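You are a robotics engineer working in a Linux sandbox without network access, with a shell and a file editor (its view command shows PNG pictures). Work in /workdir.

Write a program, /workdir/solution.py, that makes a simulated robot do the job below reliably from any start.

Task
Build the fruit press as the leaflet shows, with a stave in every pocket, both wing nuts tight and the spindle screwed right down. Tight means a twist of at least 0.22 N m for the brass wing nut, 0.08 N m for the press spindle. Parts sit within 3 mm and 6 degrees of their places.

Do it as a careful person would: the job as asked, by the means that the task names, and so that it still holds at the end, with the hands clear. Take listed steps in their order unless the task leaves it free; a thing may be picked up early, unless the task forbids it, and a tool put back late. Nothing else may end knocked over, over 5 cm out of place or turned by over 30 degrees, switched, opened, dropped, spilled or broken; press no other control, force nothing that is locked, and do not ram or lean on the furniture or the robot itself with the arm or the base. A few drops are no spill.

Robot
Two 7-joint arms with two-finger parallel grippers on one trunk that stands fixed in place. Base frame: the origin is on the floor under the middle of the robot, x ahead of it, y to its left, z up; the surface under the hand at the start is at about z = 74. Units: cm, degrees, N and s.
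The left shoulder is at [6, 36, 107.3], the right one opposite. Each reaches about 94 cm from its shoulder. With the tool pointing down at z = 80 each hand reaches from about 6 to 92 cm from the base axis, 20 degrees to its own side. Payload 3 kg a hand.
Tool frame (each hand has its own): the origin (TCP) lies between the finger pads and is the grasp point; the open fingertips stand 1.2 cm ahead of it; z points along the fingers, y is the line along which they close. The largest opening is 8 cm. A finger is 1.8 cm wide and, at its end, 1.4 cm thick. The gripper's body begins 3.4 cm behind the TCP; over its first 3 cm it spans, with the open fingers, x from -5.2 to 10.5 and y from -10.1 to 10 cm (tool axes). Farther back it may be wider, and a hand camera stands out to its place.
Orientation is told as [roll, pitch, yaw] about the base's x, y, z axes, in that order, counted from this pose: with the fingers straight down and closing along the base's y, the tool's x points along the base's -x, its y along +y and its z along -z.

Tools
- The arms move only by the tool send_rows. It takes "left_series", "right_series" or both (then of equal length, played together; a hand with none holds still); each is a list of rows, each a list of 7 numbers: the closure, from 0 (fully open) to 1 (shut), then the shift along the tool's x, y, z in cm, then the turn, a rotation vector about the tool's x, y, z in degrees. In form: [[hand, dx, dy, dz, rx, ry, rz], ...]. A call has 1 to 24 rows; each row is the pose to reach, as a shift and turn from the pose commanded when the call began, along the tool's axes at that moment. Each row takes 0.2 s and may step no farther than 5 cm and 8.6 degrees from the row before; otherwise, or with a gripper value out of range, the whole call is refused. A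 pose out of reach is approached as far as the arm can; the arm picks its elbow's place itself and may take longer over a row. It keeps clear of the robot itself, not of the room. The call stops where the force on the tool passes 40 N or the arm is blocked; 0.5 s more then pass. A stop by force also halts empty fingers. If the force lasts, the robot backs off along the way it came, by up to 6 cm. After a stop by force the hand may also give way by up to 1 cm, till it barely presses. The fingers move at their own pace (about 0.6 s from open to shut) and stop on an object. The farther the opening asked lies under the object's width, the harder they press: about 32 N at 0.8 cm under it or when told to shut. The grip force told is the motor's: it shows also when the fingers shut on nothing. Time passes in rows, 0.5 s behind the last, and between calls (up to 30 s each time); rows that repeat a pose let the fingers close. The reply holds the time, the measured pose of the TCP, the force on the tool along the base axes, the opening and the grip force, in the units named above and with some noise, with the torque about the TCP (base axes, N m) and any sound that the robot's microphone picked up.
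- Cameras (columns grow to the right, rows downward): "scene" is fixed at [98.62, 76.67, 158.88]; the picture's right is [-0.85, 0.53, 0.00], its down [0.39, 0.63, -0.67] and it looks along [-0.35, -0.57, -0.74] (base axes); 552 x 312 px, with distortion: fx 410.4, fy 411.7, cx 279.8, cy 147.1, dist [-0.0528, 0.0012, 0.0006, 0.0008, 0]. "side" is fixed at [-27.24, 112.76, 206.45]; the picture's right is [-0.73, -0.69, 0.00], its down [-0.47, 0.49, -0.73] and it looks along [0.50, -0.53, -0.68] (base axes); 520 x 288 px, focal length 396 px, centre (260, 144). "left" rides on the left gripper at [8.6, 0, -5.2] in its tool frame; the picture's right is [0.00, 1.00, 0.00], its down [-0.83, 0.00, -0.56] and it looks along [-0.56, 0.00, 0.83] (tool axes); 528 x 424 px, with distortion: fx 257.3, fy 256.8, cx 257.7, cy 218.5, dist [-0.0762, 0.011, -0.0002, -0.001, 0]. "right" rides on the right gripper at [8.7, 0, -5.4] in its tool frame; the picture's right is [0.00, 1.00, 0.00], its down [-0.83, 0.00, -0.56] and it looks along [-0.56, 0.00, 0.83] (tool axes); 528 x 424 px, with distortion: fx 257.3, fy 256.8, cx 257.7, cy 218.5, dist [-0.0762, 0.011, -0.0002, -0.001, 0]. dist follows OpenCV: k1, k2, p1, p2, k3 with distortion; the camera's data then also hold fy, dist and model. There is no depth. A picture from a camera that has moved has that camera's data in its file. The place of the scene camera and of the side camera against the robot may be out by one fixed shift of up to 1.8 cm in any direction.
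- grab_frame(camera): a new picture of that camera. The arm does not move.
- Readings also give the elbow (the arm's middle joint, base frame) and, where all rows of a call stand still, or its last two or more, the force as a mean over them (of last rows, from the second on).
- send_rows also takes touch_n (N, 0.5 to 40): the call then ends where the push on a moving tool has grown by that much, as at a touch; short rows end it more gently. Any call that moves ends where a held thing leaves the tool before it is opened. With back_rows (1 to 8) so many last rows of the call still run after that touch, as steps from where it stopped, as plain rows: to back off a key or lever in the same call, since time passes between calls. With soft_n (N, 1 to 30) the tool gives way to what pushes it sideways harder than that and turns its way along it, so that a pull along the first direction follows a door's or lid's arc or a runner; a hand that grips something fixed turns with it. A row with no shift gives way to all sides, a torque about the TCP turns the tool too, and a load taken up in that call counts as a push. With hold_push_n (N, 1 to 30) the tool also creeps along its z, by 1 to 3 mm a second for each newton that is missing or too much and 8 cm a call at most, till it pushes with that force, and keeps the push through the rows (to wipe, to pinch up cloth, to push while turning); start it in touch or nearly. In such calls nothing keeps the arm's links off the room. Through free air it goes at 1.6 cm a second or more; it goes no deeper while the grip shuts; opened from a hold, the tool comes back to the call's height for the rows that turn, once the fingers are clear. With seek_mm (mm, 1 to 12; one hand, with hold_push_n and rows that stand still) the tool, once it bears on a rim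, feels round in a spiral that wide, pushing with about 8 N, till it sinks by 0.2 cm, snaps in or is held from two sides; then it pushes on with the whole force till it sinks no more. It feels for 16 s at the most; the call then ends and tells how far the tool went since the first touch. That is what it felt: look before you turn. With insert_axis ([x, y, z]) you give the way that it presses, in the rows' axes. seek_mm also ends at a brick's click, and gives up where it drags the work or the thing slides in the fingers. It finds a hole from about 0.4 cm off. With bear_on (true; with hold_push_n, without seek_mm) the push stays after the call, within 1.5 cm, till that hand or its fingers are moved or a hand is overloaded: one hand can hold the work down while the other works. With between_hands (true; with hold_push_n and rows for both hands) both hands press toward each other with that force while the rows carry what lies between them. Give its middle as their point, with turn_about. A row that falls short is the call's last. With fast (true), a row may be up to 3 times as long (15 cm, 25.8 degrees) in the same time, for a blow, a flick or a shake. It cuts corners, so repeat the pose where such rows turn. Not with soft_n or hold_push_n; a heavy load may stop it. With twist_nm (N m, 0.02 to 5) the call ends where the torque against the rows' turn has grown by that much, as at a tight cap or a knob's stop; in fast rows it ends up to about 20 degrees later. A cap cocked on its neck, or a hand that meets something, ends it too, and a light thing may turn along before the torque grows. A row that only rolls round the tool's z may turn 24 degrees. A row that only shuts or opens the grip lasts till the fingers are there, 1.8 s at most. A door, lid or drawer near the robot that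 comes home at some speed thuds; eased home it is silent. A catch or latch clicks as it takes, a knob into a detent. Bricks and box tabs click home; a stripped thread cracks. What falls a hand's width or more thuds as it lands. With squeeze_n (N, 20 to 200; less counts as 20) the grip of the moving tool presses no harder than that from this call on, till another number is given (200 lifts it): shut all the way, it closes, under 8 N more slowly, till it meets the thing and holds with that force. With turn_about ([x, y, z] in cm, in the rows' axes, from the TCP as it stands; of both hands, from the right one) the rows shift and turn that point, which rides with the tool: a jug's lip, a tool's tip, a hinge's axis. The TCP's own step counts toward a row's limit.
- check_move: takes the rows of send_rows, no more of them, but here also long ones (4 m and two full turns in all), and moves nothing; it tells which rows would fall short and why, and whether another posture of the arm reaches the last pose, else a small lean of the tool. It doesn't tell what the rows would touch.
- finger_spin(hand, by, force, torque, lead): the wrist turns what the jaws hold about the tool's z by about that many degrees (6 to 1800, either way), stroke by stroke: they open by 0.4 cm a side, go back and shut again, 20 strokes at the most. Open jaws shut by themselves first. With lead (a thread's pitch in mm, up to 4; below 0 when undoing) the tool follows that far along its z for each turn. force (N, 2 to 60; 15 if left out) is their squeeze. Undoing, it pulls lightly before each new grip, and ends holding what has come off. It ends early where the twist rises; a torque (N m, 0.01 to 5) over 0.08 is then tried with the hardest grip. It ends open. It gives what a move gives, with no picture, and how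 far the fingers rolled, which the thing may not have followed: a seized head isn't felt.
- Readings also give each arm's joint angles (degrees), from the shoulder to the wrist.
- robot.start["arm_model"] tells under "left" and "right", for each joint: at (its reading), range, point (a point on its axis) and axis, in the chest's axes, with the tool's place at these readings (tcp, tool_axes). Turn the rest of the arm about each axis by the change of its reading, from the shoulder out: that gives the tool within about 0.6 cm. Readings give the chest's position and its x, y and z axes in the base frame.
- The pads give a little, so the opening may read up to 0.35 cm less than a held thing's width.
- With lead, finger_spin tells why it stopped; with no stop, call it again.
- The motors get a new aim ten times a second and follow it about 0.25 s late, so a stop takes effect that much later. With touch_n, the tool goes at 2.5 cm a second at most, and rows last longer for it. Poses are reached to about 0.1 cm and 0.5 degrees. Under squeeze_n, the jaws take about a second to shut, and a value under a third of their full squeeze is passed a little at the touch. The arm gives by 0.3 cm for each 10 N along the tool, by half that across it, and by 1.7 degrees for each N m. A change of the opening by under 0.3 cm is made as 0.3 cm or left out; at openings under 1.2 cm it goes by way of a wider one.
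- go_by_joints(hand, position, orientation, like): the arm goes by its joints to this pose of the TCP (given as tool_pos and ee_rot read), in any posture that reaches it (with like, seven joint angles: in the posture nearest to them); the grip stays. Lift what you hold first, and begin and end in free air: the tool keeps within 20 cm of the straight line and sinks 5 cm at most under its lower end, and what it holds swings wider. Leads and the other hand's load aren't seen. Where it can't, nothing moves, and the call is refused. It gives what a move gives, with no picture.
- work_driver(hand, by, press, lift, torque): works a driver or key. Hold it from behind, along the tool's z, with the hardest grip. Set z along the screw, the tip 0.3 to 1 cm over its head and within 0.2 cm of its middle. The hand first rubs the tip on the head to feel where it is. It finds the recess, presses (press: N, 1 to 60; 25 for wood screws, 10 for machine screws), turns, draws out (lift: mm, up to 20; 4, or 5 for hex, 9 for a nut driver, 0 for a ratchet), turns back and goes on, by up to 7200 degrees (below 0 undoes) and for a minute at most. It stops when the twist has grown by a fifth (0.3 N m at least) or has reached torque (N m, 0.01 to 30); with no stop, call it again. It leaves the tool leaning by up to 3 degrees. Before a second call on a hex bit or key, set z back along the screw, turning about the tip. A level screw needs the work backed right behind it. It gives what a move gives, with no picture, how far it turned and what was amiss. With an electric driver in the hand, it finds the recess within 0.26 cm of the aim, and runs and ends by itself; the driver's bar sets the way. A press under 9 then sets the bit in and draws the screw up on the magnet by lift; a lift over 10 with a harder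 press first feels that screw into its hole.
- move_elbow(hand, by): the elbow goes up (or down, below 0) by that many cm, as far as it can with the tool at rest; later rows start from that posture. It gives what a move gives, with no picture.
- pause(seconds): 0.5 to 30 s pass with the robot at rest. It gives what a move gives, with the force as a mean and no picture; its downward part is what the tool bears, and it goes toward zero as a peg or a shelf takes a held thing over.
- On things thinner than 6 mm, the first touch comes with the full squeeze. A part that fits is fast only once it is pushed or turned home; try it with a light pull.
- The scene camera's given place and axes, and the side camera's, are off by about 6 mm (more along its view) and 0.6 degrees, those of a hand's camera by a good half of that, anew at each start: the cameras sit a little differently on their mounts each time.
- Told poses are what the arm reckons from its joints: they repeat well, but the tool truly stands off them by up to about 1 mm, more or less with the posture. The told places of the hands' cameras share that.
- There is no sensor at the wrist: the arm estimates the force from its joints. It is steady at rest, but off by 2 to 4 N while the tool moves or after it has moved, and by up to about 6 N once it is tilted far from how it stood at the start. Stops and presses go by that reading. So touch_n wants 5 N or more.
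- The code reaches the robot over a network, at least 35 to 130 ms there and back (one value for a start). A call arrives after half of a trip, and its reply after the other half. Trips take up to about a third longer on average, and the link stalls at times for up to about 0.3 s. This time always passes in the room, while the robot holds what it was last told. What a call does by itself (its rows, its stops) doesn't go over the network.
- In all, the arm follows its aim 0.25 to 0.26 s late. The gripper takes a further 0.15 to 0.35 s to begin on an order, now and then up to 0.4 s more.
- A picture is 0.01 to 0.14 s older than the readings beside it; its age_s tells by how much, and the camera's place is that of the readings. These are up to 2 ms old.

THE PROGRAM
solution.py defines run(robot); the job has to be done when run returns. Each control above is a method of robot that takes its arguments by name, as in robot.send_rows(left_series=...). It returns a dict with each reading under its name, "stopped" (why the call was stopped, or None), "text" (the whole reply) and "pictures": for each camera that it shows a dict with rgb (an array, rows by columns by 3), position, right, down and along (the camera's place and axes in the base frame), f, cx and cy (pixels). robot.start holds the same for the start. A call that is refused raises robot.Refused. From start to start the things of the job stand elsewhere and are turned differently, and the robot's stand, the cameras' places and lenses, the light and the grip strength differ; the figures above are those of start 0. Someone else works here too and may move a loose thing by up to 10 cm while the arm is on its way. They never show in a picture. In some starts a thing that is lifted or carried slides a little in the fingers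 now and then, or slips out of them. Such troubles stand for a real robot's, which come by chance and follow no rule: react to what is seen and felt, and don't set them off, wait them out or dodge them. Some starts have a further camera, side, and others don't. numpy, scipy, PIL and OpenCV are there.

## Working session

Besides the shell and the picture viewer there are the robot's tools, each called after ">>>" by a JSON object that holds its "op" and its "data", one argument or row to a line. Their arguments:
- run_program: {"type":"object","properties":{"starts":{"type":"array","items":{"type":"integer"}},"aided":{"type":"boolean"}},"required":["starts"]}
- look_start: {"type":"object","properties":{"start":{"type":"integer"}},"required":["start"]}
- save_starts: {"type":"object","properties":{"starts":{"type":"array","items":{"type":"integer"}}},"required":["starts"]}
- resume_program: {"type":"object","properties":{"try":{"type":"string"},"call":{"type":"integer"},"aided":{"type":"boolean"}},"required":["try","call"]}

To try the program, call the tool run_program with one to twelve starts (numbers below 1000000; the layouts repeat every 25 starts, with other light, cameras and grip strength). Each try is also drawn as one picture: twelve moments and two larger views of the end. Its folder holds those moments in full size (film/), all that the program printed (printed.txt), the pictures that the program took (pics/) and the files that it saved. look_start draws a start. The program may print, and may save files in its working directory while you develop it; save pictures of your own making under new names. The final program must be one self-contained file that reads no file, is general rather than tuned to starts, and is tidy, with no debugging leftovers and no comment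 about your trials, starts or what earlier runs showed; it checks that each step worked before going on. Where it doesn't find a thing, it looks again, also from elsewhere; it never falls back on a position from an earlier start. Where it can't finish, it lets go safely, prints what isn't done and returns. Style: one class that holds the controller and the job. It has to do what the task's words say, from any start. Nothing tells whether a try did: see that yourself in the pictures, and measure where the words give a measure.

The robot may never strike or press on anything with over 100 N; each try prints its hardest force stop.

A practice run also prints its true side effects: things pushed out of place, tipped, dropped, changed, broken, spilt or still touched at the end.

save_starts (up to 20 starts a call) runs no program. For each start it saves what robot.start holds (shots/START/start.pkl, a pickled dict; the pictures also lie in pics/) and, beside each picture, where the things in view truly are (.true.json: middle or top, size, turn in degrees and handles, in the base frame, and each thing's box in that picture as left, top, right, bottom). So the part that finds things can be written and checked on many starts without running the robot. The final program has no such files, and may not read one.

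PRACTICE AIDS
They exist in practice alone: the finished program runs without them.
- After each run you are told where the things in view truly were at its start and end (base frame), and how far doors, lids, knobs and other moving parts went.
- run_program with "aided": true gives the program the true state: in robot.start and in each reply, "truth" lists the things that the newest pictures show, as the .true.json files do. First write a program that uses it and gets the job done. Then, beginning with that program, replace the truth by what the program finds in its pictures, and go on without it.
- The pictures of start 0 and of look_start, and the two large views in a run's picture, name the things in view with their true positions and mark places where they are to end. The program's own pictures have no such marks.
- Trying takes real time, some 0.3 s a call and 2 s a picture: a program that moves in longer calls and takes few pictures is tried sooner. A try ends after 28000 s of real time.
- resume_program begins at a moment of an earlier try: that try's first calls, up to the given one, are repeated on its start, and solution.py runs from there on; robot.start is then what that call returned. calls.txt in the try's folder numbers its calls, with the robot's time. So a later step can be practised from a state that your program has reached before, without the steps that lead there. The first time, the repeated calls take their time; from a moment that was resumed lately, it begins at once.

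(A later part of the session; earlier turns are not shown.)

```bash
cd /workdir && cat src/3_vision.py src/4_room.py
```

```text
# ---------------------------------------------------------------- pictures

CAMERA = np.array([8.6, 0.0, -5.2])
CAMERA_AXIS = np.array([-0.56, 0.0, 0.83])
CELL = 0.25


def finger_boxes(gap):
    """The fingers in the tool frame, as pairs of corners; the one at -y is the mirror image."""
    return [((-0.9, gap / 2, back), (0.9, gap / 2 + thickness, ahead))
            for back, ahead, thickness in ((-0.8, 1.2, 1.5), (-2.1, -0.8, 2.2), (-3.4, -2.1, 2.9))]


def make_view(picture, lens, tool, gap):
    """A hand camera's picture; the lens holds what has been learnt about that camera."""
    u, _, vt = np.linalg.svd(np.array([picture["right"], picture["down"], picture["along"]], float).T)
    view = SimpleNamespace(rgb=picture["rgb"].astype(np.float32), lens=lens, tool=tool, cache={},
                           told=frame(picture["position"], u @ vt),
                           focal=np.array([picture["f"], picture.get("fy", picture["f"])]),
                           centre=np.array([picture["cx"], picture["cy"]]),
                           distortion=np.array(picture.get("dist", np.zeros(5)), float))
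    view.open = np.ones(view.rgb.shape[:2], np.uint8)
    view.open[:3] = view.open[-28:] = view.open[:, :3] = view.open[:, -3:] = 0
    for low, high in finger_boxes(gap):
        for side in (1, -1):
            corners = [(x, side * y, z) for x in (low[0], high[0]) for y in (low[1], high[1]) for z in (low[2], high[2])]
            hull = cv2.convexHull(project(view, transform(tool, corners)).astype(np.int32))
            cv2.fillConvexPoly(view.open, hull, 0)
            cv2.polylines(view.open, [hull], True, 0, 7)
    return view


def camera_pose(view, mount=None):
    mount = view.lens.mount if mount is None else mount
    return view.told @ frame(mount[:3], rotation(mount[3:6]))


def project(view, points, mount=None):
    camera = camera_pose(view, mount)
    local = (points - camera[:3, 3]) @ camera[:3, :3]
    x, y = np.moveaxis(np.clip(local[..., :2] / np.maximum(local[..., 2:], 0.5), -2, 2), -1, 0)
    k1, k2, p1, p2, k3 = view.distortion
    r2 = x * x + y * y
    radial = 1 + r2 * (k1 + r2 * (k2 + r2 * k3))
    bent = np.stack([x * radial + 2 * p1 * x * y + p2 * (r2 + 2 * x * x),
                     y * radial + 2 * p2 * x * y + p1 * (r2 + 2 * y * y)], -1)
    return bent * view.focal + view.centre


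def sample(image, pixels, method=cv2.INTER_LINEAR):
    pixels = pixels.astype(np.float32)
    return cv2.remap(image, pixels[..., 0], pixels[..., 1], method, borderMode=cv2.BORDER_REPLICATE)


def in_sight(view, pixels):
    u, v = np.moveaxis(np.rint(pixels).astype(int), -1, 0)
    return view.open[v.clip(0, view.open.shape[0] - 1), u.clip(0, view.open.shape[1] - 1)] > 0


def channel(view, name):
    """A picture's brightness in one colour, for finding edges."""
    if name not in view.cache:
        weights = {"R": (1, 0, 0), "G": (0, 1, 0), "red": (0.8, -1.1, 0),
                   "yellow": (0.3, 0.7, -1), "grey": (0.4, 0.3, 0.3), "any": (0.4, 0.3, 0.3), "dark": (-0.4, -0.3, -0.3)}
        view.cache[name] = view.rgb @ np.float32(weights[name])
    return view.cache[name]


def hues(view):
    logs = np.log(cv2.GaussianBlur(view.rgb, (0, 0), 0.6) + 8)
    return np.dstack([logs[..., 0] - logs[..., 1], logs[..., 1] - logs[..., 2]]), logs.mean(2)


def colour_class(view, name):
    """How much each pixel belongs to a class of colours, from 0 to 1."""
    if "classes" not in view.cache:
        def ramp(value, width):
            return np.clip(value / width, 0, 1).astype(np.float32)
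        hue, light = hues(view)
        a, b = np.moveaxis(hue - view.lens.table_hue, -1, 0)
        around = median_filter(cv2.resize(light, None, fx=0.125, fy=0.125, interpolation=cv2.INTER_AREA), 11)
        contrast = light - cv2.resize(around, light.shape[::-1])
        red, plain = ramp(a - b - 0.12, 0.25), 1 - ramp(abs(a + b) - 0.22, 0.15)
        view.cache["classes"] = {
            "red": red, "yellow": ramp(b - 0.22, 0.2) * ramp(b - a, 0.12), "warm": ramp(a + b - 0.22, 0.2) * (1 - red),
            "steel": ramp(contrast - 0.02, 0.2) * plain, "black": ramp(-contrast - 0.2, 0.4) * plain,
            "hole": ramp(cv2.GaussianBlur(light, (0, 0), 6) - light - 0.1, 0.4)}
    return view.cache["classes"][name]


def plan_view(views, xs, ys, height, name):
    """One class of colours on a level plane, merged from all pictures that show it."""
    points = np.stack([*np.meshgrid(xs, ys, indexing="ij"), np.full((len(xs), len(ys)), TABLE + height)], -1)
    total, weights = 0, 1e-12
    for view in views:
        pixels = project(view, points)
        weight = in_sight(view, pixels) / ((points - view.told[:3, 3]) ** 2).sum(-1) ** 2
        total, weights = total + weight * sample(colour_class(view, name), pixels), weights + weight
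    return (total / weights).astype(np.float32)


def detect(views, kind, region, count=1, allowed=None, yaws=None):
    """The best matches (score, pose) of a part on the table, within the region (x0, x1, y0, y1) and where allowed."""
    size = {"pan": 13.5, "beam": 15.5, "rack": 16, "hoop": 9, "leaflet": 25}.get(kind, 7)
    xs, ys = (np.arange(low - size, high + size, CELL) for low, high in (region[:2], region[2:]))
    half = round(size / CELL)
    u, v = np.meshgrid(*[np.arange(-half, half + 1) * CELL] * 2, indexing="ij")
    planes = [plan_view(views, xs, ys, height, name) for height, name, _, _ in pattern_of(kind, u, v)]
    best, best_yaw = -np.inf, 0
    for yaw in np.arange(0, max(SYMMETRY[kind], 1), 4 if size > 10 else 7.5) if yaws is None else yaws:
        c, s = heading(yaw)[:2]
        layers = pattern_of(kind, c * u + s * v, c * v - s * u)
        score = sum(cv2.matchTemplate(plane, (inside / inside.sum() - outside / outside.sum()).astype(np.float32), cv2.TM_CCORR)
                    for plane, (_, _, inside, outside) in zip(planes, layers)) / len(layers)
        best_yaw, best = np.where(score > best, yaw, best_yaw), np.maximum(best, score)
    xs, ys, matches = xs[half:-half], ys[half:-half], []
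    if allowed is not None:
        best[~allowed(np.stack(np.meshgrid(xs, ys, indexing="ij"), -1))] = -np.inf
    for _ in range(count):
        i, j = np.unravel_index(best.argmax(), best.shape)
        matches.append((float(best[i, j]), upright(xs[i], ys[j], TABLE, best_yaw[i, j])))
        best[np.hypot(xs[:, None] - xs[i], ys - ys[j]) < 3] = -np.inf
    return matches


def find_edges(view, edges, name, reach, mount):
    """Looks along each edge's normal for the nearest strong step: its pixel, the normal, whether there is one."""
    pixels = project(view, edges[:, :3], mount)
    along = project(view, edges[:, :3] + 0.02 * edges[:, 3:6], mount) - pixels
    along /= np.linalg.norm(along, axis=1)[:, None] + 1e-9
    normal = np.c_[-along[:, 1], along[:, 0]]
    normal *= np.where(((project(view, edges[:, :3] + 0.02 * edges[:, 6:], mount) - pixels) * normal).sum(1) < 0, -1, 1)[:, None]
    steps = np.arange(-reach - 2, reach + 2.01, 0.25)
    track = pixels[:, None] + steps[:, None] * normal[:, None]
    profile = sum(sample(channel(view, name), track + k * along[:, None], cv2.INTER_CUBIC) for k in (-1, 0, 1)) / 3
    slope = -4 * gaussian_filter1d(profile, 2.0, axis=1, order=1)
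    if name == "any":
        slope = abs(slope)
    peak = (slope >= np.roll(slope, 1, 1)) & (slope >= np.roll(slope, -1, 1)) & (abs(steps) <= reach)
    row, at = np.arange(len(edges)), np.where(peak, slope * np.exp(-0.5 * (steps / reach) ** 2), -1).argmax(1).clip(1, len(steps) - 2)
    before, top, after = slope[row, at - 1], slope[row, at], slope[row, at + 1]
    offset = steps[at] + 0.125 * (before - after) / np.minimum(before - 2 * top + after, -1e-6)
    return pixels + offset[:, None] * normal, normal, peak[row, at] & (top > 2.0)


def depth_map(view, points):
    """How far the nearest of the points is in each patch of 4 x 4 pixels and its neighbours."""
    depth = np.full((view.rgb.shape[0] // 4 + 2, view.rgb.shape[1] // 4 + 2), 999, np.float32)
    ahead = (points - view.told[:3, 3]) @ view.told[:3, 2] > 2
    np.minimum.at(depth, patches(view, points[ahead]), np.linalg.norm(points[ahead] - view.told[:3, 3], axis=1))
    return cv2.erode(depth, np.ones((3, 3)))


def patches(view, points):
    u, v = (project(view, points) // 4).astype(int).T + 1
    return v.clip(0, view.rgb.shape[0] // 4 + 1), u.clip(0, view.rgb.shape[1] // 4 + 1)


def fit(views, shape, pose, spread, reaches=(4, 3, 2, 1.5), axes=np.eye(3), cover=None, mount_spread=None):
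    """Fits a pose to the edges in the views; returns it, the share of its edges that were found, and the mount.

    shape(eye) gives the edges, spread how far each of the six freedoms (along the axes) is likely to be off,
    cover the points of things that may hide it. With mount_spread the camera's mount is fitted as well.
    """
    sigma = np.r_[spread, [] if mount_spread is None else mount_spread]
    free = np.flatnonzero(sigma)
    state = np.r_[np.zeros(6), [] if mount_spread is None else views[0].lens.mount]
    depths = [None if cover is None else depth_map(view, cover) for view in views]

    def mount_of(values):
        return None if mount_spread is None else values[6:]

    def misses(values):
        moved = nudged(pose, values, axes)
        return np.concatenate([((project(view, transform(moved, points), mount_of(values)) - pixels) * normals).sum(1)
                               for view, points, pixels, normals in found])

    for reach in reaches:
        now, found, expected = nudged(pose, state, axes), [], 0
        for view, depth in zip(views, depths):
            eye = camera_pose(view, mount_of(state))[:3, 3]
            for local, name in shape(transform(inverse(now), eye)):
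                edges = placed(now, local)
                shown = in_sight(view, project(view, edges[:, :3], mount_of(state)))
                if depth is not None:
                    shown &= np.linalg.norm(edges[:, :3] - view.told[:3, 3], axis=1) < depth[patches(view, edges[:, :3])] + 1.8
                if shown.any():
                    pixels, normals, good = find_edges(view, edges[shown], name, reach, mount_of(state))
                    found.append((view, local[shown][good, :3], pixels[good], normals[good]))
                    expected += shown.sum()
        if sum(len(points) for _, points, _, _ in found) < 8:
            return pose, 0.0, mount_of(state)
        for _ in range(3):
            miss = misses(state)
            slopes = np.stack([(misses(state + 1e-4 * np.eye(len(state))[k]) - miss) / 1e-4 for k in free], 1)
            weight, stiffness = 1 / (1 + (4 * miss / reach) ** 2), (0.35 / sigma[free]) ** 2
            state[free] -= np.linalg.solve(slopes.T @ (slopes * weight[:, None]) + np.diag(stiffness),
                                           slopes.T @ (miss * weight) + stiffness * state[free])
    return nudged(pose, state, axes), float((abs(misses(state)) < 0.6 * reaches[-1]).sum() / expected), mount_of(state)


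def table_front(views):
    """The x of the table's near edge, before which the tiled floor shows."""
    xs = np.arange(25, 75, CELL)
    floor = np.median(plan_view(views, xs, np.arange(-35, 35, 1.0), 0, "warm"), axis=1) > 0.4
    return xs[np.cumsum(np.where(floor, 1.0, -1.0) * (np.cumsum(floor) > 0)).argmax()]


def table_hue(views):
    """The table's colour as a camera shows it."""
    points = np.array([(x, y, TABLE) for x in range(60, 85) for y in range(-55, 55, 2)])
    pixels = [project(view, points) for view in views]
    return np.median(np.vstack([sample(hues(view)[0], at[None])[0][in_sight(view, at)] for view, at in zip(views, pixels)]), axis=0)


# ---------------------------------------------------------------- room for the hands

SHOULDERS = {"left": np.array([6.0, 36.0, 107.3]), "right": np.array([6.0, -36.0, 107.3])}
WRIST_MIDDLE, WRIST_RANGE = {"left": -45.0, "right": 45.0}, 152.0
WRIST_REACH, STROKE_END = 71.3, -110.0
MAP_CORNER, MAP_CELL, MAP_SHAPE = np.array([10.0, -95.0]), 0.2, (600, 950)
HAND = np.vstack([box_points((-2, -10.1, -5), (2, 10.1, -3.4), 0.55), box_points((-3.2, -10.1, -10), (3.2, 10.1, -5), 0.8),
                  box_points((-5.2, -3, -8), (-3.2, 3, -4.2), 0.7), box_points((3, -2.3, -9), (8.5, 2.3, -5), 0.7),
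                  box_points((8.5, -2.3, -8), (10.6, 2.3, -4), 0.6), box_points((-4, -9.5, -16), (4, 9.5, -10), 0.8),
                  tube_points(4.8, 4.8, -26, -10, spacing=0.8)])


SEARCH = ((0, 0), (0, 0), (1, 0), (-1, 0), (0, 1), (0, -1), (1, 1), (-1, -1), (1, -1), (-1, 1), (2, 0), (-2, 0))


def cells(points):
    index = np.rint((points[..., :2] - MAP_CORNER) / MAP_CELL).astype(int)
    return index[..., 0].clip(0, MAP_SHAPE[0] - 1), index[..., 1].clip(0, MAP_SHAPE[1] - 1)


def terrain_of(things):
    """Maps of the table: the things' heights with a slim and with a wide margin, and the distance to the nearest."""
    height = np.zeros(MAP_SHAPE, np.float32)
    for thing in things:
        points = transform(thing.pose, SOLIDS[thing.kind])
        np.maximum.at(height, cells(points), points[:, 2])
    slim, wide = (cv2.dilate(height, cv2.getStructuringElement(cv2.MORPH_ELLIPSE, (n, n))) for n in (3, 15))
    return SimpleNamespace(slim=np.maximum(slim, TABLE), wide=wide,
                           distance=cv2.distanceTransform(np.uint8(slim == 0), cv2.DIST_L2, 5) * MAP_CELL)


def wrist_of(hand, tool):
    """Where the wrist stands for a tool pose, and how far its last joint is from the middle of its range."""
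    along = tool[:3, 2]
    flange = tool[:3, 3] - 20.7 * along
    outward = flange - SHOULDERS[hand]
    outward -= along * (outward @ along)
    outward /= np.linalg.norm(outward)
    roll = math.degrees(math.atan2(np.cross(outward, tool[:3, 0]) @ along, -outward @ tool[:3, 0]))
    return flange - 8.8 * outward, wrapped(roll - WRIST_MIDDLE[hand])


def slack(hand, tool):
    """How much farther the arm could stretch at a tool pose; below 0 where it can't take the pose."""
    wrist, roll = wrist_of(hand, tool)
    stretch = np.linalg.norm(wrist - SHOULDERS[hand])
    return WRIST_REACH - stretch if abs(roll) < WRIST_RANGE and stretch > 24 else -99.0


def arm_points(hand, tool, gap, cache={}):
    """Points on the fingers, the hand and the underside of the wrist and forearm."""
    key = round(gap, 1)
    if key not in cache:
        finger = np.vstack([box_points(low, high, 0.45) for low, high in finger_boxes(key)])
        cache[key] = np.vstack([finger, finger * (1, -1, 1), HAND])
    wrist = wrist_of(hand, tool)[0]
    back = (SHOULDERS[hand] - wrist) / np.linalg.norm(SHOULDERS[hand] - wrist)
    along, across = (grid.reshape(-1, 1) for grid in np.meshgrid(np.arange(-4, 25.0), np.arange(-8, 9.0)))
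    return np.vstack([transform(tool, cache[key]), wrist + along * back + across * np.cross(UP, back) - 5 * UP])


def awkwardness(hand, tool, gap, terrain):
    """A cost for putting the hand there from above: high when stretched or close to things, infinite when it can't."""
    spare = slack(hand, tool)
    if spare < 0 or tool[2, 2] > -0.6:
        return math.inf
    points = arm_points(hand, tool, gap)
    at = cells(points)
    if (points[:, 2] - terrain.slim[at]).min() < 0.12:
        return math.inf
    near = (points[:, 2] - terrain.wide[at] < 0.6).sum()
    outward = tool[:3, 2] @ heading(bearing(tool[:3, 3] - SHOULDERS[hand])) if spare > 15 else 0.0
    across = -tool[1, 3] * np.sign(SHOULDERS[hand][1])
    return (0.25 * max(0.0, 4 - spare) + 0.4 * math.log1p(near) + 0.5 * (wrist_of(hand, tool)[1] / WRIST_RANGE) ** 2
            + 4 * max(0.0, outward - 0.45) + max(0.0, across - 5) / 8)


def grasps_of(kind):
    """The ways to hold a part: the tool's pose in its frame, the width held, the opening to come with, and a cost."""
    def leaning(position, yaws, pitches, width, opening, cost=0.0):
        return [SimpleNamespace(tool=tool_at(position, yaw, pitch), width=width, opening=opening, cost=cost + abs(pitch) / 15)
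                for yaw in yaws for pitch in pitches]
    around, both = range(0, 360, 15), (0, 180)
    if kind == "pan":
        return leaning((0, 0, PAN_RIM + 0.05), range(45, 360, 90), (0, 10, 20, 30, -10, -20), 3.2, 3.2)
    if kind == "drain":
        return leaning((0, 0, 2.1), around, (0, 12, 22, 30, 36, -12), 3.56, 5.6)
    if kind == "plate":
        return leaning((0, 0, 4.9), around, (0, 12, 22, 32, 42, 48, -12), 2.4, 4.8)
    if kind == "hoop":
        return [grasp for x in (7.55, -7.55) for yaw in both
                for grasp in leaning((x, 0, 1.5), (yaw,), (0, 12, 22, 32, -12), 2.0, 3.8, 0.0 if (x > 0) == (yaw == 0) else 1.5)]
    if kind == "beam":
        return leaning((0, 0, 1.7), both, (0, 12, 22, 32, 42, -12), 3.2, 5.4)
    if kind == "stave":
        return leaning((0, 0, STAVE - 0.3), both, (0,), 0.9, 3.4)
    if kind == "nut":
        return (leaning((0, 0, NUT_GRIP), both, (0,), 1.7, 3.2) + leaning((0, 0, NUT_GRIP), (20, -20, 160, 200), (0,), 1.7, 3.4, 0.8)
                + leaning((0, 0, 2.1), (90, -90), (0, 15, 30, -15), 3.4, 4.8, 1.5))
    if kind == "spindle":
        lying = leaning((0, 2.1, 1.63), (-90,), (40,), 2.4, 4.4, -2)
        lying += [grasp for y, width in ((1.7, 2.4), (3.3, 1.3)) for yaw, pitches in ((90, (0, 15, 30)), (-90, (0, -12)))
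                  for grasp in leaning((0, y, 1.62), (yaw,), pitches, width, width + 1.4, y / 2)]
        lying += [grasp for x in (2.7, -2.7) for grasp in leaning((x, 0, 1.62), both, (0,), 1.2, 2.6, 2.5)]
        for grasp in lying:
            grasp.tool = inverse(SPINDLE_LYING) @ grasp.tool
        return leaning((0, 0, SPINDLE_GRIP), both, (0,), 2.4, 4.6) + lying
    raise KeyError(kind)
```

```bash
cd /workdir && cat src/5_arms.py src/6_eyes.py
```

```text
class PressBuilder:
    """Moves the arms, keeps track of the things on the table and does the job.

    A step that finds that something went wrong raises RuntimeError; it is then tried again from a new look.
    """

    def __init__(self, robot):
        self.robot, self.reading = robot, robot.start
        self.aim = {hand: self.tool(hand) for hand in SHOULDERS}
        self.opening = {hand: 8.0 for hand in SHOULDERS}
        self.lens = {hand: SimpleNamespace(mount=np.zeros(6), table_hue=None) for hand in SHOULDERS}
        self.things = {}
        self.load = None
        self.front = None
        self.pan_hand = None

    # ------------------------------------------------------------ arms

    def tool(self, hand):
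        axes = Rotation.from_euler("xyz", self.reading[hand + "_ee_rot"], degrees=True).as_matrix()
        return frame(self.reading[hand + "_tool_pos"], axes @ TOOL_DOWN)

    def gap(self, hand):
        return self.reading[hand + "_finger_gap"]

    def send(self, hand, steps, **options):
        """One call of rows, given as poses in the frame of the present aim; returns why it stopped."""
        rows = [[1 - self.opening[hand] / 8, *step[:3, 3].tolist(), *rotvec(step).tolist()] for step in steps]
        self.reading = self.robot.send_rows(**{hand + "_series": rows}, **options)
        return self.reading["stopped"] or ("out of reach" if "out of reach" in self.reading["text"] else None)

    def follow(self, hand, poses, free=True, **options):
        """Takes the tool through closely spaced poses; returns why it stopped early, or None.

        In free air half of the error that remains is taken into the aim, so that the next move makes up for it.
        """
        while poses:
            start = self.aim[hand]
            steps = [inverse(start) @ pose for pose in poses[:24]]
            count = next((k for k, step in enumerate(steps) if np.linalg.norm(rotvec(step)) > 100), len(steps))
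            stopped = self.send(hand, steps[:count], **options)
            reached, poses = poses[count - 1], poses[count:]
            if not stopped:
                self.aim[hand] = between(reached, self.tool(hand), 0.5) if free else reached
            elif "touch_n" in options and apart(start, reached) < 0.2:
                self.aim[hand] = raised(reached, self.tool(hand)[2, 3] - reached[2, 3])
            else:
                self.aim[hand] = self.tool(hand)
            self.check_load(hand)
            if stopped:
                return stopped
        return None

    def check_load(self, hand):
        if self.load and self.load.hand == hand and self.gap(hand) < self.load.gap - 0.35:
            name, self.load = self.load.name, None
            self.things[name].pose = None
            raise RuntimeError(f"the {name} slipped out of the fingers")

    def path(self, hand, start, end, step=4.4):
        """Poses from start to end along a straight line, turning the way round that the wrist allows."""
        def wrist_yaw(pose):
            natural = bearing(pose[:3, 3] - SHOULDERS[hand]) + WRIST_MIDDLE[hand] + wrist_of(hand, pose)[1]
            return natural + wrapped(yaw_of(pose) - natural)
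        first, last = wrist_yaw(start), wrist_yaw(end)
        level = [frame(pose[:3, 3], rotation(-UP * yaw) @ pose[:3, :3]) for pose, yaw in ((start, first), (end, last))]
        turn = math.hypot(last - first, np.linalg.norm(rotvec(level[1] @ inverse(level[0]))))
        count = max(1, math.ceil(np.linalg.norm(end[:3, 3] - start[:3, 3]) / step), math.ceil(turn / 7))
        return [nudged(between(*level, share), np.r_[0, 0, 0, UP * (first + share * (last - first))])
                for share in np.arange(1, count + 1) / count]

    def move(self, hand, pose, step=4.4, **options):
        return self.follow(hand, self.path(hand, self.aim[hand], pose, step), **options)

    def settle(self, hand, pose, lever=0.0, within=0.045):
        """Goes to a nearby pose and corrects till a point that far ahead of the TCP is where it should be."""
        for _ in range(4):
            if self.move(hand, pose):
                raise RuntimeError("the hand was stopped on its way")
            miss = transform(self.tool(hand), UP * lever) - transform(pose, UP * lever)
            if np.linalg.norm(miss[:2]) < within:
                break

    def lower(self, hand, pose, force=8, step=0.25):
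        """Goes straight down towards the pose till it touches; returns how far above it the tool stands."""
        self.move(hand, pose, step, free=False, touch_n=force)
        return self.tool(hand)[2, 3] - pose[2, 3]

    def roll(self, hand, angle, step=23, **options):
        """Turns the tool about its own axis, clockwise as it looks; tells whether it was stopped."""
        count = max(1, math.ceil(abs(angle) / step))
        rows = [[1 - self.opening[hand] / 8, 0, 0, 0, 0, 0, angle * k / count] for k in range(1, count + 1)]
        self.reading = self.robot.send_rows(**{hand + "_series": rows}, **options)
        self.aim[hand] = self.tool(hand) if self.reading["stopped"] else self.aim[hand] @ upright(yaw=angle)
        return bool(self.reading["stopped"])

    def grip(self, hand, opening):
        self.opening[hand] = min(opening, 8.0)
        self.send(hand, [np.eye(4)])
        return self.gap(hand)

    def headroom(self, hand, tool, terrain):
        """How far the hand and its load are above everything near them."""
        points = arm_points(hand, tool, max(self.opening[hand], self.gap(hand)))
        if self.load and self.load.hand == hand:
            points = np.vstack([points, transform(tool @ self.load.hold, SOLIDS[self.things[self.load.name].kind][::7])])
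        return (points[:, 2] - np.maximum(terrain.wide[cells(points)], TABLE)).min()

    def travel(self, hand, goal):
        """Up, across above everything on the way, and down to the goal."""
        self.park("left" if hand == "right" else "right")
        self.go(hand, goal)

    def go(self, hand, goal):
        terrain = self.terrain()
        for _ in range(3):
            start = self.aim[hand]
            stops = [start, goal]
            if apart(start, goal) > 6 and lean_of(start) > 5 and slack(hand, tool_at(start[:3, 3], yaw_of(start))) < 1:
                stops.insert(1, self.drawn_in(hand, start))
            if apart(start, goal) > 6 and lean_of(goal) > 5 and slack(hand, tool_at(goal[:3, 3], yaw_of(goal))) < 1:
                stops.insert(-1, self.drawn_in(hand, goal))
            way = [start] + [pose for a, b in zip(stops, stops[1:]) for pose in self.path(hand, a, b)]
            needed = max(pose[2, 3] + 2.0 - self.headroom(hand, pose, terrain) for pose in way)
            way = [raised(pose, max(0.0, needed - pose[2, 3])) for pose in way]
            across = [pose for a, b in zip(way, way[1:]) for pose in self.path(hand, a, b, 4.6)]
            poses = self.path(hand, start, way[0]) + way[:1] + across + way[-1:] + self.path(hand, way[-1], goal)
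            stopped = self.follow(hand, poses)
            if not stopped:
                return
            if stopped != "out of reach":
                break
        raise RuntimeError(f"the {hand} hand was stopped on its way: {stopped}")

    @staticmethod
    def drawn_in(hand, pose):
        """The pose brought near enough to the shoulder to stand the tool upright."""
        outward = (pose[:3, 3] - SHOULDERS[hand]) * (1, 1, 0)
        return tool_at(pose[:3, 3] - outward * max(0.0, 1 - 76 / np.linalg.norm(outward)), yaw_of(pose))

    def park(self, hand):
        rest = tool_at((40, SHOULDERS[hand][1] * 1.35, 103), 0)
        if apart(self.aim[hand], rest) > 1:
            self.go(hand, rest)

    # ------------------------------------------------------------ eyes

    def known(self, *without):
        """The things whose place is known, apart from the one in the hand and those named."""
        return [thing for name, thing in self.things.items()
                if thing.pose is not None and name not in without and not (self.load and self.load.name == name)]

    def terrain(self, *without):
        return terrain_of(self.known(*without))

    def cover(self, near, *without):
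        """Points on whatever may hide something near a pose from a camera."""
        points = [transform(thing.pose, SOLIDS[thing.kind]) for thing in self.known("leaflet", *without) if apart(thing.pose, near) < 24]
        if self.load and self.load.name not in without:
            points.append(transform(self.tool(self.load.hand) @ self.load.hold, SOLIDS[self.things[self.load.name].kind]))
        return np.vstack(points) if points else None

    def look(self, hand):
        self.send(hand, [np.eye(4)])
        self.check_load(hand)
        picture = self.robot.grab_frame(camera=hand)["pictures"][hand]
        return make_view(picture, self.lens[hand], self.tool(hand), self.gap(hand))

    def look_at(self, hand, point, distance=24.0, turn=0.0, aside=0.0, pitches=(12, 0, -10, -20, -30)):
        """A picture of a point from the side that is turned so far from the shoulder's; None if the arm can't get there."""
        terrain = self.terrain()
        for pitch in pitches:
            tool = tool_at(point, bearing(point - SHOULDERS[hand]) + turn, pitch)
            tool = tool @ frame((0, aside, 0) - CAMERA - distance * CAMERA_AXIS)
            tool = raised(tool, max(0.0, 2.0 - self.headroom(hand, tool, terrain)))
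            if slack(hand, tool) > 0.5:
                self.travel(hand, tool)
                return self.look(hand)
        return None

    def overview(self, sway=0.0):
        """Two pictures of the table from each hand; the sway moves the places that they are taken from."""
        views = []
        for hand, side in (("right", -1), ("left", 1)):
            for camera, pitch in (((50 + sway, side * (20 - sway), 120 - sway), 14), ((62 - sway, side * (42 + sway), 116), 8)):
                self.travel(hand, tool_at(camera, 0, pitch) @ frame(-CAMERA))
                views.append(self.look(hand))
            if self.lens[hand].table_hue is None:
                self.lens[hand].table_hue = table_hue(views[-2:])
        return views

    def note(self, name, kind, pose, carrier=None):
        self.things[name] = SimpleNamespace(kind=kind, pose=pose, carrier=carrier)

    def fitted(self, name):
        return self.things[name].carrier == "pan"

    def riders(self, name):
        return [thing for thing in self.things.values() if thing.carrier == name]

    def shift(self, name, pose):
        """Notes a new pose of a thing and of all that stands in it."""
        for thing in self.riders(name):
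            thing.pose = pose @ inverse(self.things[name].pose) @ thing.pose
        self.things[name].pose = pose

    def recognise(self, views):
        """Finds every thing on the table in the overview, the large ones first so that they can't be taken for small ones."""
        self.front, self.things = table_front(views), {}
        region = (self.front + 1, 103, -72, 68)
        for kind, room in (("pan", 0), ("leaflet", 0), ("beam", 1), ("hoop", 4), ("rack", 5), ("plate", 3), ("block", 2.5),
                           ("drain", 3.5), ("nut", 1), ("lying spindle", 0.1)):
            distance = self.terrain().distance
            if kind == "leaflet":
                matches = detect(views, kind, (self.things["pan"].pose[0, 3] + 8, 115, -30, 45), yaws=np.arange(-14, 15, 2))
            else:
                matches = detect(views, kind, region, 2, lambda at: distance[cells(at)] >= room)
            pose = matches[0][1]
            if kind == "nut":
                self.note("first nut", kind, pose)
                self.note("second nut", kind, matches[1][1])
            elif kind == "lying spindle":
                self.note("spindle", "spindle", pose @ SPINDLE_LYING)
            else:
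                self.note(kind, kind, pose)
            if kind == "rack":
                pose = upright(*pose[:3, 3], 90 + wrapped(yaw_of(pose) - 90, 180))
                self.things["rack"].pose = pose
                for k, slot in enumerate(SLOTS):
                    self.note(f"stave {k + 1}", "stave", pose @ slot, "rack")

    def empty_pockets(self):
        filled = [thing.pose for thing in self.riders("pan") if thing.kind == "stave"]
        return [k for k in range(12) if all(apart(self.things["pan"].pose @ POCKETS[k], pose) > 1 for pose in filled)]

    def fit_pan(self, views, mount_spread=None):
        """Measures the pan where it was last seen; tells whether it is there."""
        pan, spread, empty = self.things["pan"].pose, (1, 1, 0, 0, 0, 4), self.empty_pockets()
        cover = self.cover(pan, "pan")

        def shape(eye):
            sharp = [(pan_edges(empty), "R"), (post_edges(eye, not self.fitted("beam")), "any")]
            return sharp if len(empty) > 6 else sharp + edges_of("pan", eye)
        for rough in (False, True) if mount_spread is None else (True,):
            pose = pan
            if rough:
                pose, _, mount = fit(views, lambda eye: edges_of("pan", eye), pan, spread, (16, 11, 7, 4, 3), cover=cover, mount_spread=mount_spread)
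                if mount_spread is not None:
                    views[0].lens.mount = mount
            pose, share, mount = fit(views, shape, pose, spread, (3, 2.5, 2, 1.5), cover=cover, mount_spread=mount_spread)
            if share > 0.6:
                self.shift("pan", pose)
                if mount_spread is not None:
                    views[0].lens.mount = mount
                return True
        return False

    def calibrate(self, hand):
        """Finds how the hand's camera sits on its mount, from pictures of the pan taken all round."""
        middle, way = transform(self.things["pan"].pose, UP * PAN_RIM), np.sign(WRIST_MIDDLE[hand])
        views = [self.look_at(hand, middle, distance, way * turn, aside, pitches)
                 for turn, distance, aside, pitches in ((-85, 24, 0, (12, 0)), (0, 23, 10, (0, -10, -20)), (0, 27, -10, (0, -10, -20)),
                                                        (85, 24, 0, (12, 0)), (170, 23, 9, (15, 25)), (170, 26, -9, (25, 15)))]
        views = [view for view in views if view]
        if len(views) < 3 or not self.fit_pan(views, (0.5, 0.5, 0.7, 0.5, 0.5, 0.5)):
            raise RuntimeError("the pan is not where it was seen")

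    def measure(self, name, views, reaches=(12, 8, 5, 3, 2, 1.5)):
        """Measures a thing on the table where it was last seen; tells whether it is there."""
        thing = self.things[name]
        if thing.kind == "spindle":
            return self.measure_spindle(views)
        slots = [inverse(thing.pose) @ stave.pose for stave in self.riders(name) if stave.kind == "stave"]

        def shape(eye):
            staves = [placed(slot, outline(STAVE_CORNERS, transform(inverse(slot), eye))) for slot in slots]
            return edges_of(thing.kind, eye) + [(edges[edges[:, 2] > RACK_TOP + 0.5], "yellow") for edges in staves]
        turn = 0 if thing.kind in ("drain", "plate") else 8
        pose, share, _ = fit(views, shape, thing.pose, (1, 1, 0, 0, 0, turn), reaches, cover=self.cover(thing.pose, name))
        if share > 0.55:
            self.shift(name, pose)
        return share > 0.55

    def measure_spindle(self, views):
        """The spindle either stands or lies on its hub, with either end of its handle down."""
        thing = self.things["spindle"]
        lying, cover = lean_of(thing.pose) > 45, self.cover(thing.pose, "spindle")
        hub = upright(z=HANDLE - 1)
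        spread = (0.6, 0.02, 0.6, 0.3, 6, 3) if lying else (0.6, 0.6, 0.05, 1.5, 1.5, 10)

        def shape(eye):
            return [(placed(inverse(hub), edges), name) for edges, name in edges_of("spindle", transform(hub, eye))]
        pose, share, _ = max((fit(views, shape, thing.pose @ hub @ upright(yaw=roll), spread, reaches, thing.pose[:3, :3], cover)
                              for roll in (-9, 0, 9) for reaches in ((5, 4, 3, 2), (12, 8, 5, 3, 2))), key=lambda result: result[1])
        if share > 0.55 and lying:
            thing.pose = upright(*transform(pose, UP)[:2], TABLE, bearing(pose[:3, 2]) + 90) @ SPINDLE_LYING
        elif share > 0.55:
            thing.pose = pose @ inverse(hub)
        return share > 0.55

    def measure_load(self, view):
        """Measures how the part sits in the fingers; tells whether it was seen."""
        load = self.load
        kind, hold = self.things[load.name].kind, load.hold

        def shape(eye):
            return [(placed(hold, edges), name) for edges, name in edges_of(kind, transform(inverse(hold), eye))]
        pose, share, _ = max((fit([view], shape, view.tool, (0.3, 0.08, 0.12, 0.5, 3, 0.7), reaches, view.tool[:3, :3])
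                              for reaches in ((7, 5, 3, 2), (18, 13, 9, 7, 5, 3, 2))), key=lambda result: result[1])
        if share > 0.55:
            load.hold = inverse(view.tool) @ pose @ hold
        return share > 0.55
```

```bash
cd /workdir && cat src/7_handling.py src/8_job.py; cat dev/trace.py; cat dev/x1.py
```

```text
    # ------------------------------------------------------------ handling

    def plan(self, name, goals, grasps=None, pose=None, terrain=None):
        """The easiest way to take a thing from its pose to one of the goals, or None."""
        thing, terrain = self.things[name], terrain or self.terrain(name)
        pose = thing.pose if pose is None else pose
        picks = [(grasp.cost + awkwardness(hand, pose @ grasp.tool, grasp.opening, terrain), hand, grasp)
                 for hand in SHOULDERS for grasp in grasps or grasps_of(thing.kind)]
        best = SimpleNamespace(cost=math.inf)
        for cost, hand, grasp in sorted(picks, key=lambda pick: pick[0]):
            if cost >= best.cost:
                break
            for goal in goals:
                total = cost + awkwardness(hand, goal @ grasp.tool, grasp.width + 0.7, terrain)
                if total < best.cost:
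                    best = SimpleNamespace(cost=total, hand=hand, grasp=grasp, goal=goal)
        return best if best.cost < math.inf else None

    def take(self, name, plan):
        """Looks at the thing from just above its grasp, then grips it."""
        thing, hand, grasp = self.things[name], plan.hand, plan.grasp
        self.opening[hand] = 8.0
        self.travel(hand, raised(thing.pose @ grasp.tool, 6.5))
        if not self.measure(thing.carrier if thing.kind == "stave" else name, [self.look(hand)]):
            thing.pose = None
            raise RuntimeError(f"the {name} is not where it was seen")
        tool = thing.pose @ grasp.tool
        self.opening[hand] = grasp.opening
        self.move(hand, raised(tool, 3))
        if self.lower(hand, tool, 10, 0.5) > 0.3:
            self.move(hand, raised(tool, 7))
            raise RuntimeError(f"the hand met something above the {name}")
        self.settle(hand, tool, within=0.07)
        if abs(self.grip(hand, 0) - grasp.width + 0.1) > 0.35:
            self.grip(hand, grasp.opening)
            self.move(hand, raised(tool, 7))
            thing.pose = None
            raise RuntimeError(f"the fingers missed the {name}")
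        hold = inverse(self.tool(hand)) @ thing.pose
        hold[1, 3] = inverse(grasp.tool)[1, 3]
        self.load, thing.carrier = SimpleNamespace(name=name, hand=hand, hold=hold, gap=self.gap(hand)), None
        self.move(hand, raised(tool, 2.5), 0.8)

    def let_go(self, rise=4.0):
        """Opens the fingers a little and takes the hand straight up."""
        load, self.load = self.load, None
        self.things[load.name].pose = self.tool(load.hand) @ load.hold
        self.grip(load.hand, load.gap + 0.8)
        self.move(load.hand, raised(self.aim[load.hand], rise), 1.5)

    def free_spots(self, name, terrain):
        """Poses on the table with room for a thing as it lies, the handiest first."""
        thing = self.things[name]
        points = transform(thing.pose, SOLIDS[thing.kind])[:, :2]
        middle = (points.min(0) + points.max(0)) / 2
        radius = np.linalg.norm(points - middle, axis=1).max()
        spots = np.array([(x, y) for x in np.arange(self.front + radius + 2, 88, 4.0) for y in range(-52, 53, 4)])
        room = terrain.distance[cells(spots)] - radius
        stretch = np.hypot(spots[:, 0] - SHOULDERS["left"][0], abs(spots[:, 1]) - SHOULDERS["left"][1])
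        cost = 4 * np.maximum(8 - room, 0) + 4 * np.maximum(stretch - 70, 0) + np.linalg.norm(spots - middle, axis=1)
        return [upright(*spots[k], 0, turn) @ upright(*-middle) @ thing.pose
                for k in np.argsort(cost) if room[k] > 1.5 and stretch[k] < 78 for turn in range(0, 360, 45)]

    def set_down(self, goal):
        """Puts the load on the table."""
        hand = self.load.hand
        self.travel(hand, raised(goal @ inverse(self.load.hold), 2.0))
        self.lower(hand, raised(goal @ inverse(self.load.hold), -0.8), 6)
        name = self.load.name
        self.let_go()
        self.things[name].pose = goal

    def fetch(self, name, goals, grasps=None):
        """Takes a thing so that it can be brought to one of the goals, and returns that goal.

        Where no such hold can be had, it first moves the thing to a better place.
        """
        plan = self.plan(name, goals, grasps)
        if plan is None:
            self.bring_near(name, goals, grasps)
            plan = self.plan(name, goals, grasps)
        if plan is None:
            raise RuntimeError(f"the {name} can't be reached")
        self.take(name, plan)
        return plan.goal

    def bring_near(self, name, goals, grasps, later=None):
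        """Moves a thing to where it can be taken to one of the goals, with the table as it is now or will be later."""
        now, choices = self.terrain(name), []
        for count, spot in enumerate(self.free_spots(name, later or now)):
            onward = self.plan(name, goals, grasps, spot, later or now)
            plan = onward and self.plan(name, [spot], terrain=now)
            if plan:
                choices.append((plan.cost + onward.cost + count / 60, count, plan))
            if choices and count > choices[0][1] + 60:
                break
        if not choices:
            raise RuntimeError(f"the {name} can't be reached")
        plan = min(choices)[2]
        self.take(name, plan)
        self.set_down(plan.goal)

    def present(self, seat, height, aside=(0, 0, 0)):
        """Brings the load above its seat in the pan's frame, and measures both the load and the pan from there."""
        hand = self.load.hand
        tool = raised(self.things["pan"].pose @ frame(aside) @ seat @ inverse(self.load.hold), height)
        outward = heading(yaw_of(tool) + 180)
        beyond = (transform(tool, CAMERA) - self.things["pan"].pose[:3, 3]) @ outward
        self.travel(hand, frame(outward * max(0.0, 7 - beyond)) @ tool)
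        view = self.look(hand)
        if not self.measure_load(view):
            raise RuntimeError(f"the {self.load.name} is not seen in the fingers")
        if not self.fit_pan([view]):
            raise RuntimeError("the pan is not where it was seen")

    def insert(self, goal, depth, force):
        """Lowers the load into a close fit of that depth; tells whether it went in, and draws it back if not."""
        hand, tool = self.load.hand, goal @ inverse(self.load.hold)
        self.travel(hand, raised(tool, depth + 2.0))
        self.settle(hand, raised(tool, depth + 0.3), self.load.hold[2, 3])
        left = self.lower(hand, raised(tool, -0.3), force) - 0.3
        if left > min(0.6, depth / 2):
            self.move(hand, raised(self.aim[hand], max(0.0, depth - left) + 1.0), 0.5, free=False)
        return left <= min(0.6, depth / 2)

    # ------------------------------------------------------------ the job

    def workplace(self):
        """The easiest slide of the pan to where the left hand reaches every pocket and the right hand both posts."""
        pan, others = self.things["pan"].pose, self.terrain("pan")
        outline = SOLIDS["pan"][SOLIDS["pan"][:, 2] == 0][::6]

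        def room(pose):
            return others.distance[cells(transform(pose, outline))].min()

        def cost(pose):
            posts = transform(pose, [(POST, 0, 0), (-POST, 0, 0)])
            right = np.linalg.norm((posts - SHOULDERS["right"])[:, :2], axis=1).max()
            left = np.linalg.norm((pose[:3, 3] - SHOULDERS["left"])[:2]) + POCKET_RADIUS
            edge = transform(pose, outline)[:, 0].min() - self.front
            if max(right, left) > 78.5 or edge < 0.5:
                return math.inf
            return (0.4 * max(0, right - 73) ** 2 + 0.4 * max(0, left - 73) ** 2 + 0.5 * max(0, 6 - room(pose)) ** 2 + max(0, 3 - edge) ** 2
                    + 0.25 * apart(pose, pan) + abs(wrapped(yaw_of(pose) - yaw_of(pan))) / 20)

        poses = [nudged(pan, np.r_[dx, dy, 0, 0, 0, turn]) for dx in range(-26, 5, 2) for dy in range(-16, 13, 2) for turn in range(-90, 91, 15)]
        costs = np.array([cost(pose) for pose in poses])
        if cost(pan) < costs.min() + 2:
            return None
        with_pan = self.terrain()
        for k in np.argsort(costs)[:min(300, np.isfinite(costs).sum())]:
            way = [between(pan, poses[k], share) for share in np.linspace(0, 1, 16)]
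            if min(room(pose) for pose in way) < min(1.5, room(pan) - 0.2):
                continue
            holds = [(grasp.cost + awkwardness(hand, pan @ grasp.tool, grasp.opening, with_pan)
                      + max(awkwardness(hand, pose @ grasp.tool, grasp.opening, others) for pose in way[::3]), hand, grasp)
                     for hand in SHOULDERS for grasp in grasps_of("pan")]
            effort, hand, grasp = min(holds, key=lambda hold: hold[0])
            if effort < math.inf:
                return SimpleNamespace(hand=hand, grasp=grasp, goal=poses[k])
        raise RuntimeError("there is no place for the pan that both hands reach")

    def place_pan(self):
        """Slides the pan with the fingers spread in its well, taking most of its weight off the table."""
        plan = self.workplace()
        if plan is None:
            return
        hand, grasp, pan = plan.hand, plan.grasp, self.things["pan"]
        self.opening[hand] = 8.0
        self.travel(hand, raised(pan.pose @ grasp.tool, 13))
        if not self.fit_pan([self.look(hand)], (0.3, 0.3, 0.7, 0.3, 0.3, 0.3)):
            raise RuntimeError("the pan is not where it was seen")
        self.opening[hand] = grasp.opening
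        self.settle(hand, raised(pan.pose @ grasp.tool, 3))
        if self.lower(hand, pan.pose @ grasp.tool, 10, 0.5) > 0.3:
            raise RuntimeError("the hand met something above the pan")
        self.grip(hand, 8.0)
        self.move(hand, raised(self.aim[hand], 0.6), 0.3, free=False)
        steps = math.ceil(max(apart(pan.pose, plan.goal) / 0.8, abs(wrapped(yaw_of(plan.goal) - yaw_of(pan.pose))) / 3))
        hold = inverse(pan.pose) @ self.aim[hand]
        self.follow(hand, [between(pan.pose, plan.goal, k / steps) @ hold for k in range(1, steps + 1)], free=False)
        self.move(hand, raised(self.aim[hand], -0.6), 0.3, free=False)
        moved = self.tool(hand) @ inverse(grasp.tool)
        self.shift("pan", upright(*moved[:2, 3], TABLE, yaw_of(moved)))
        self.grip(hand, grasp.opening)
        self.move(hand, raised(self.aim[hand], 5))

    def seats(self, height, yaws):
        return [self.things["pan"].pose @ upright(z=height, yaw=yaw) for yaw in yaws]

    def fit_part(self, name, goals, height, depth, aside=(0, 0, 0), force=8):
        """Fetches a part, lowers it into one of the goals and lets go; where it lands on a rim, it tries a little aside."""
        seat = inverse(self.things["pan"].pose) @ self.fetch(name, goals)
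        for x, y in SEARCH:
            self.present(seat, height, aside)
            if self.insert(self.things["pan"].pose @ seat @ upright(0.12 * x, 0.12 * y), depth, force):
                self.let_go()
                return self.note(name, self.things[name].kind, self.things["pan"].pose @ seat, "pan")
        raise RuntimeError(f"the {name} does not go in")

    def fit_drain(self):
        self.fit_part("drain", self.seats(PAN_FLOOR, range(0, 360, 15)), 5.0, PAN_RIM - PAN_FLOOR)

    def fit_stave(self, name, pocket):
        seat = self.things["pan"].pose @ POCKETS[pocket]
        self.fit_part(name, [seat, seat @ upright(yaw=180)], 14.0, PAN_RIM - PAN_FLOOR, 3 * heading(15 + 30 * pocket))

    def fit_hoop(self):
        self.fit_part("hoop", self.seats(HOOP_SEAT, (90, -90)), 7.0, HOOP_LIP)

    def fit_plate(self):
        self.fit_part("plate", self.seats(PAN_FLOOR + DRAIN_TOP, range(0, 360, 15)), 12.0, 7.0)

    def fit_beam(self):
        self.fit_part("beam", self.seats(POST_SHOULDER, (0, 180)), 6.0, POST_TIP - POST_SHOULDER, (0, -8, 0), 12)

    def start_thread(self, name, start, depth):
        """Sets a threaded part on its mate and turns it under a light push, till a light pull shows that it has caught."""
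        thing, pan = self.things[name], self.things["pan"]
        self.fetch(name, [pan.pose @ start @ upright(yaw=yaw) for yaw in range(0, 360, 30)],
                   [grasp for grasp in grasps_of(thing.kind) if lean_of(grasp.tool) < 1])
        hand = self.load.hand
        seat = start @ upright(yaw=140 - wrist_of(hand, pan.pose @ start @ inverse(self.load.hold))[1])
        for x, y in SEARCH:
            self.present(seat, depth + 3.5)
            if not self.insert(pan.pose @ seat @ upright(0.12 * x, 0.12 * y), depth, 6):
                continue
            self.roll(hand, 250, 15, hold_push_n=5)
            self.aim[hand] = self.tool(hand)
            self.send(hand, [np.eye(4)] * 2)
            if self.move(hand, raised(self.aim[hand], 1.0), 0.1, free=False, touch_n=9):
                caught, self.load = self.tool(hand) @ self.load.hold, None
                self.note(name, thing.kind, pan.pose @ start @ upright(yaw=yaw_of(caught) - yaw_of(pan.pose)), "pan")
                return hand
            self.move(hand, raised(self.aim[hand], depth + 1), 0.5, free=False)
        raise RuntimeError(f"the thread of the {name} does not catch")

    def screw_down(self, name, hand, seat, pitch, rise, twist):
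        """Turns a part half a turn at a time till it holds the twist; between strokes the fingers rise over its handle.

        The twist that it holds is what the reading drops by when the fingers open with the arm at rest.
        """
        thing = self.things[name]
        grasp = grasps_of(thing.kind)[0]
        for _ in range(30):
            stroke = 20 + (wrist_of(hand, thing.pose @ grasp.tool)[1] - STROKE_END - 20) % 180
            self.grip(hand, 4.5)
            if rise:
                self.move(hand, raised(self.aim[hand], rise))
            self.roll(hand, wrist_of(hand, self.aim[hand])[1] - STROKE_END - stroke)
            self.settle(hand, tool_at(transform(thing.pose, grasp.tool[:3, 3]), yaw_of(self.aim[hand])), within=0.08)
            if abs(self.grip(hand, 0) - grasp.width + 0.1) > 0.4:
                raise RuntimeError(f"the fingers missed the {name}")
            snug = self.roll(hand, stroke, 10, twist_nm=0.33)
            sunk = pitch * (stroke + STROKE_END - wrist_of(hand, self.tool(hand))[1]) / 360
            thing.pose = upright(*thing.pose[:2, 3], max(TABLE + seat, thing.pose[2, 3] - sunk), yaw_of(self.tool(hand)))
            for _ in range(5 * snug):
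                self.roll(hand, 6, 2)
                held = self.reading[hand + "_torque"][2]
                self.grip(hand, 4.5)
                thing.pose = upright(*thing.pose[:3, 3], yaw_of(self.tool(hand)))
                if held - self.reading[hand + "_torque"][2] > twist:
                    return self.move(hand, raised(self.aim[hand], 5))
                self.grip(hand, 0)
        raise RuntimeError(f"the {name} does not get tight")

# ======== dev only: tracing
import pickle as _pk, time as _time, traceback as _tb
np.set_printoptions(precision=2,suppress=True,linewidth=170)
def _x(p): return None if p is None else np.r_[p[:3,3],yaw_of(p),lean_of(p)].round(2)
_N=[0]; _C=[0]
class _Rob:
    def __init__(s,r): s._r=r; s.start=r.start; s.Refused=r.Refused; s.pic=None; s.truth=None
    def __getattr__(s,n):
        f=getattr(s._r,n)
        def g(**k):
            o=f(**k); _C[0]+=1
            if n=='grab_frame': s.pic=o['pictures'][k['camera']]; s.truth=o.get('truth')
            ex=[x for x in o['text'].split('\n') if not x.startswith(('left_','right_','clock','chest','left joints','right joints','stops so far'))]
            if n not in('grab_frame','check_move') and ex and not('touch_n' in k and len(ex)==1 and 'as much as was asked' in ex[0]): print('      !!',_C[0],n,[e[:260] for e in ex])
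            return o
        return g
def _wrap(name,fmt):
    f=getattr(PressBuilder,name,None)
    if f is None: return
    def g(s,*a,**k):
        r=f(s,*a,**k); print(fmt(s,r,*a,**k)); return r
    setattr(PressBuilder,name,g)
_look=PressBuilder.look
def _lk(s,hand):
    v=_look(s,hand); _N[0]+=1
    _pk.dump({'pic':s.robot.pic,'read':{k:x for k,x in s.reading.items() if k!='pictures'},'truth':s.robot.truth,'mount':s.lens[hand].mount,'hue':s.lens[hand].table_hue,'things':s.things,'load':s.load,'front':s.front},open(f'v{_N[0]:03d}_{hand}.pkl','wb'))
    return v
PressBuilder.look=_lk
_fit=fit
def fit(*a,**k):
    r=_fit(*a,**k); print(f'     v{_N[0]} fit share {r[1]:.2f} moved',r[0][:3,3]-a[2][:3,3],rotvec(r[0]@inverse(a[2])),'' if r[2] is None else r[2]); return r
def _st(s,h): l=s.reading; return f"c{_C[0]} t{l['clock']} {h[0]} {_x(s.tool(h))} F{l.get(h+'_mean force',l[h+'_contact_force'])} M{l[h+'_torque']} gap {l[h+'_finger_gap']}"
_wrap('lower',lambda s,r,h,p,*a,**k:f"    lower left {r:.2f} err {s.tool(h)[:2,3]-p[:2,3]} {rotvec(s.tool(h)@inverse(p))} "+_st(s,h)+(' stop' if s.reading['stopped'] else ''))
_wrap('take',lambda s,r,n,p:f"  took {n} cost {p.cost:.1f} at {_x(s.things[n].pose)} "+_st(s,p.hand))
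_wrap('measure_load',lambda s,r,v:f"    hold {s.load.hold[:3,3]} {rotvec(s.load.hold@frame(axes=TOOL_DOWN))}")
_wrap('fit_pan',lambda s,r,*a:f"    pan {r} {_x(s.things['pan'].pose)}")
def _save(b,tag): _pk.dump({k:v for k,v in b.__dict__.items() if k not in('robot','reading')},open(f'state_{tag}.pkl','wb')); print('== STATE',tag,'after call',_C[0])
def _truth(b,w=''):
    for t in b.robot.grab_frame(camera='scene').get('truth') or []:
        if w in t['name']: print('   T',t['name'],t['centre'],t['yaw'],t['tilt'],t['foot_top_z'])
def _load(robot,path):
    b=PressBuilder(_Rob(robot)); b.__dict__.update(_pk.load(open(path,'rb')))
    for t in b.things.values():
        if not hasattr(t,'carrier'): t.carrier='pan' if t.fitted else 'rack' if t.kind=='stave' else None
    return b
_wrap('roll',lambda s,r,h,a,*x,**k:f"    roll {a:.0f} -> {wrist_of(h,s.tool(h))[1]:.0f} "+_st(s,h)+(' STOP' if r else ''))
def run(robot):
    b=PressBuilder(_Rob(robot)); views=b.overview(); b.recognise(views)
    for n,t in b.things.items():
        if t.kind!='stave': print(n,_x(t.pose))
    b.place_pan(); print(_x(b.things['pan'].pose)); 
    b.calibrate('right'); b.calibrate('left'); pan=b.things['pan'].pose; b.recognise(views); b.things['pan'].pose=pan; _save(b,'cal')
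    b.fit_drain(); _save(b,'drain')
    for k in range(12): b.fit_stave(f'stave {k+1}',(k+6)%12)
    _save(b,'staves'); b.park('left'); _truth(b)
```

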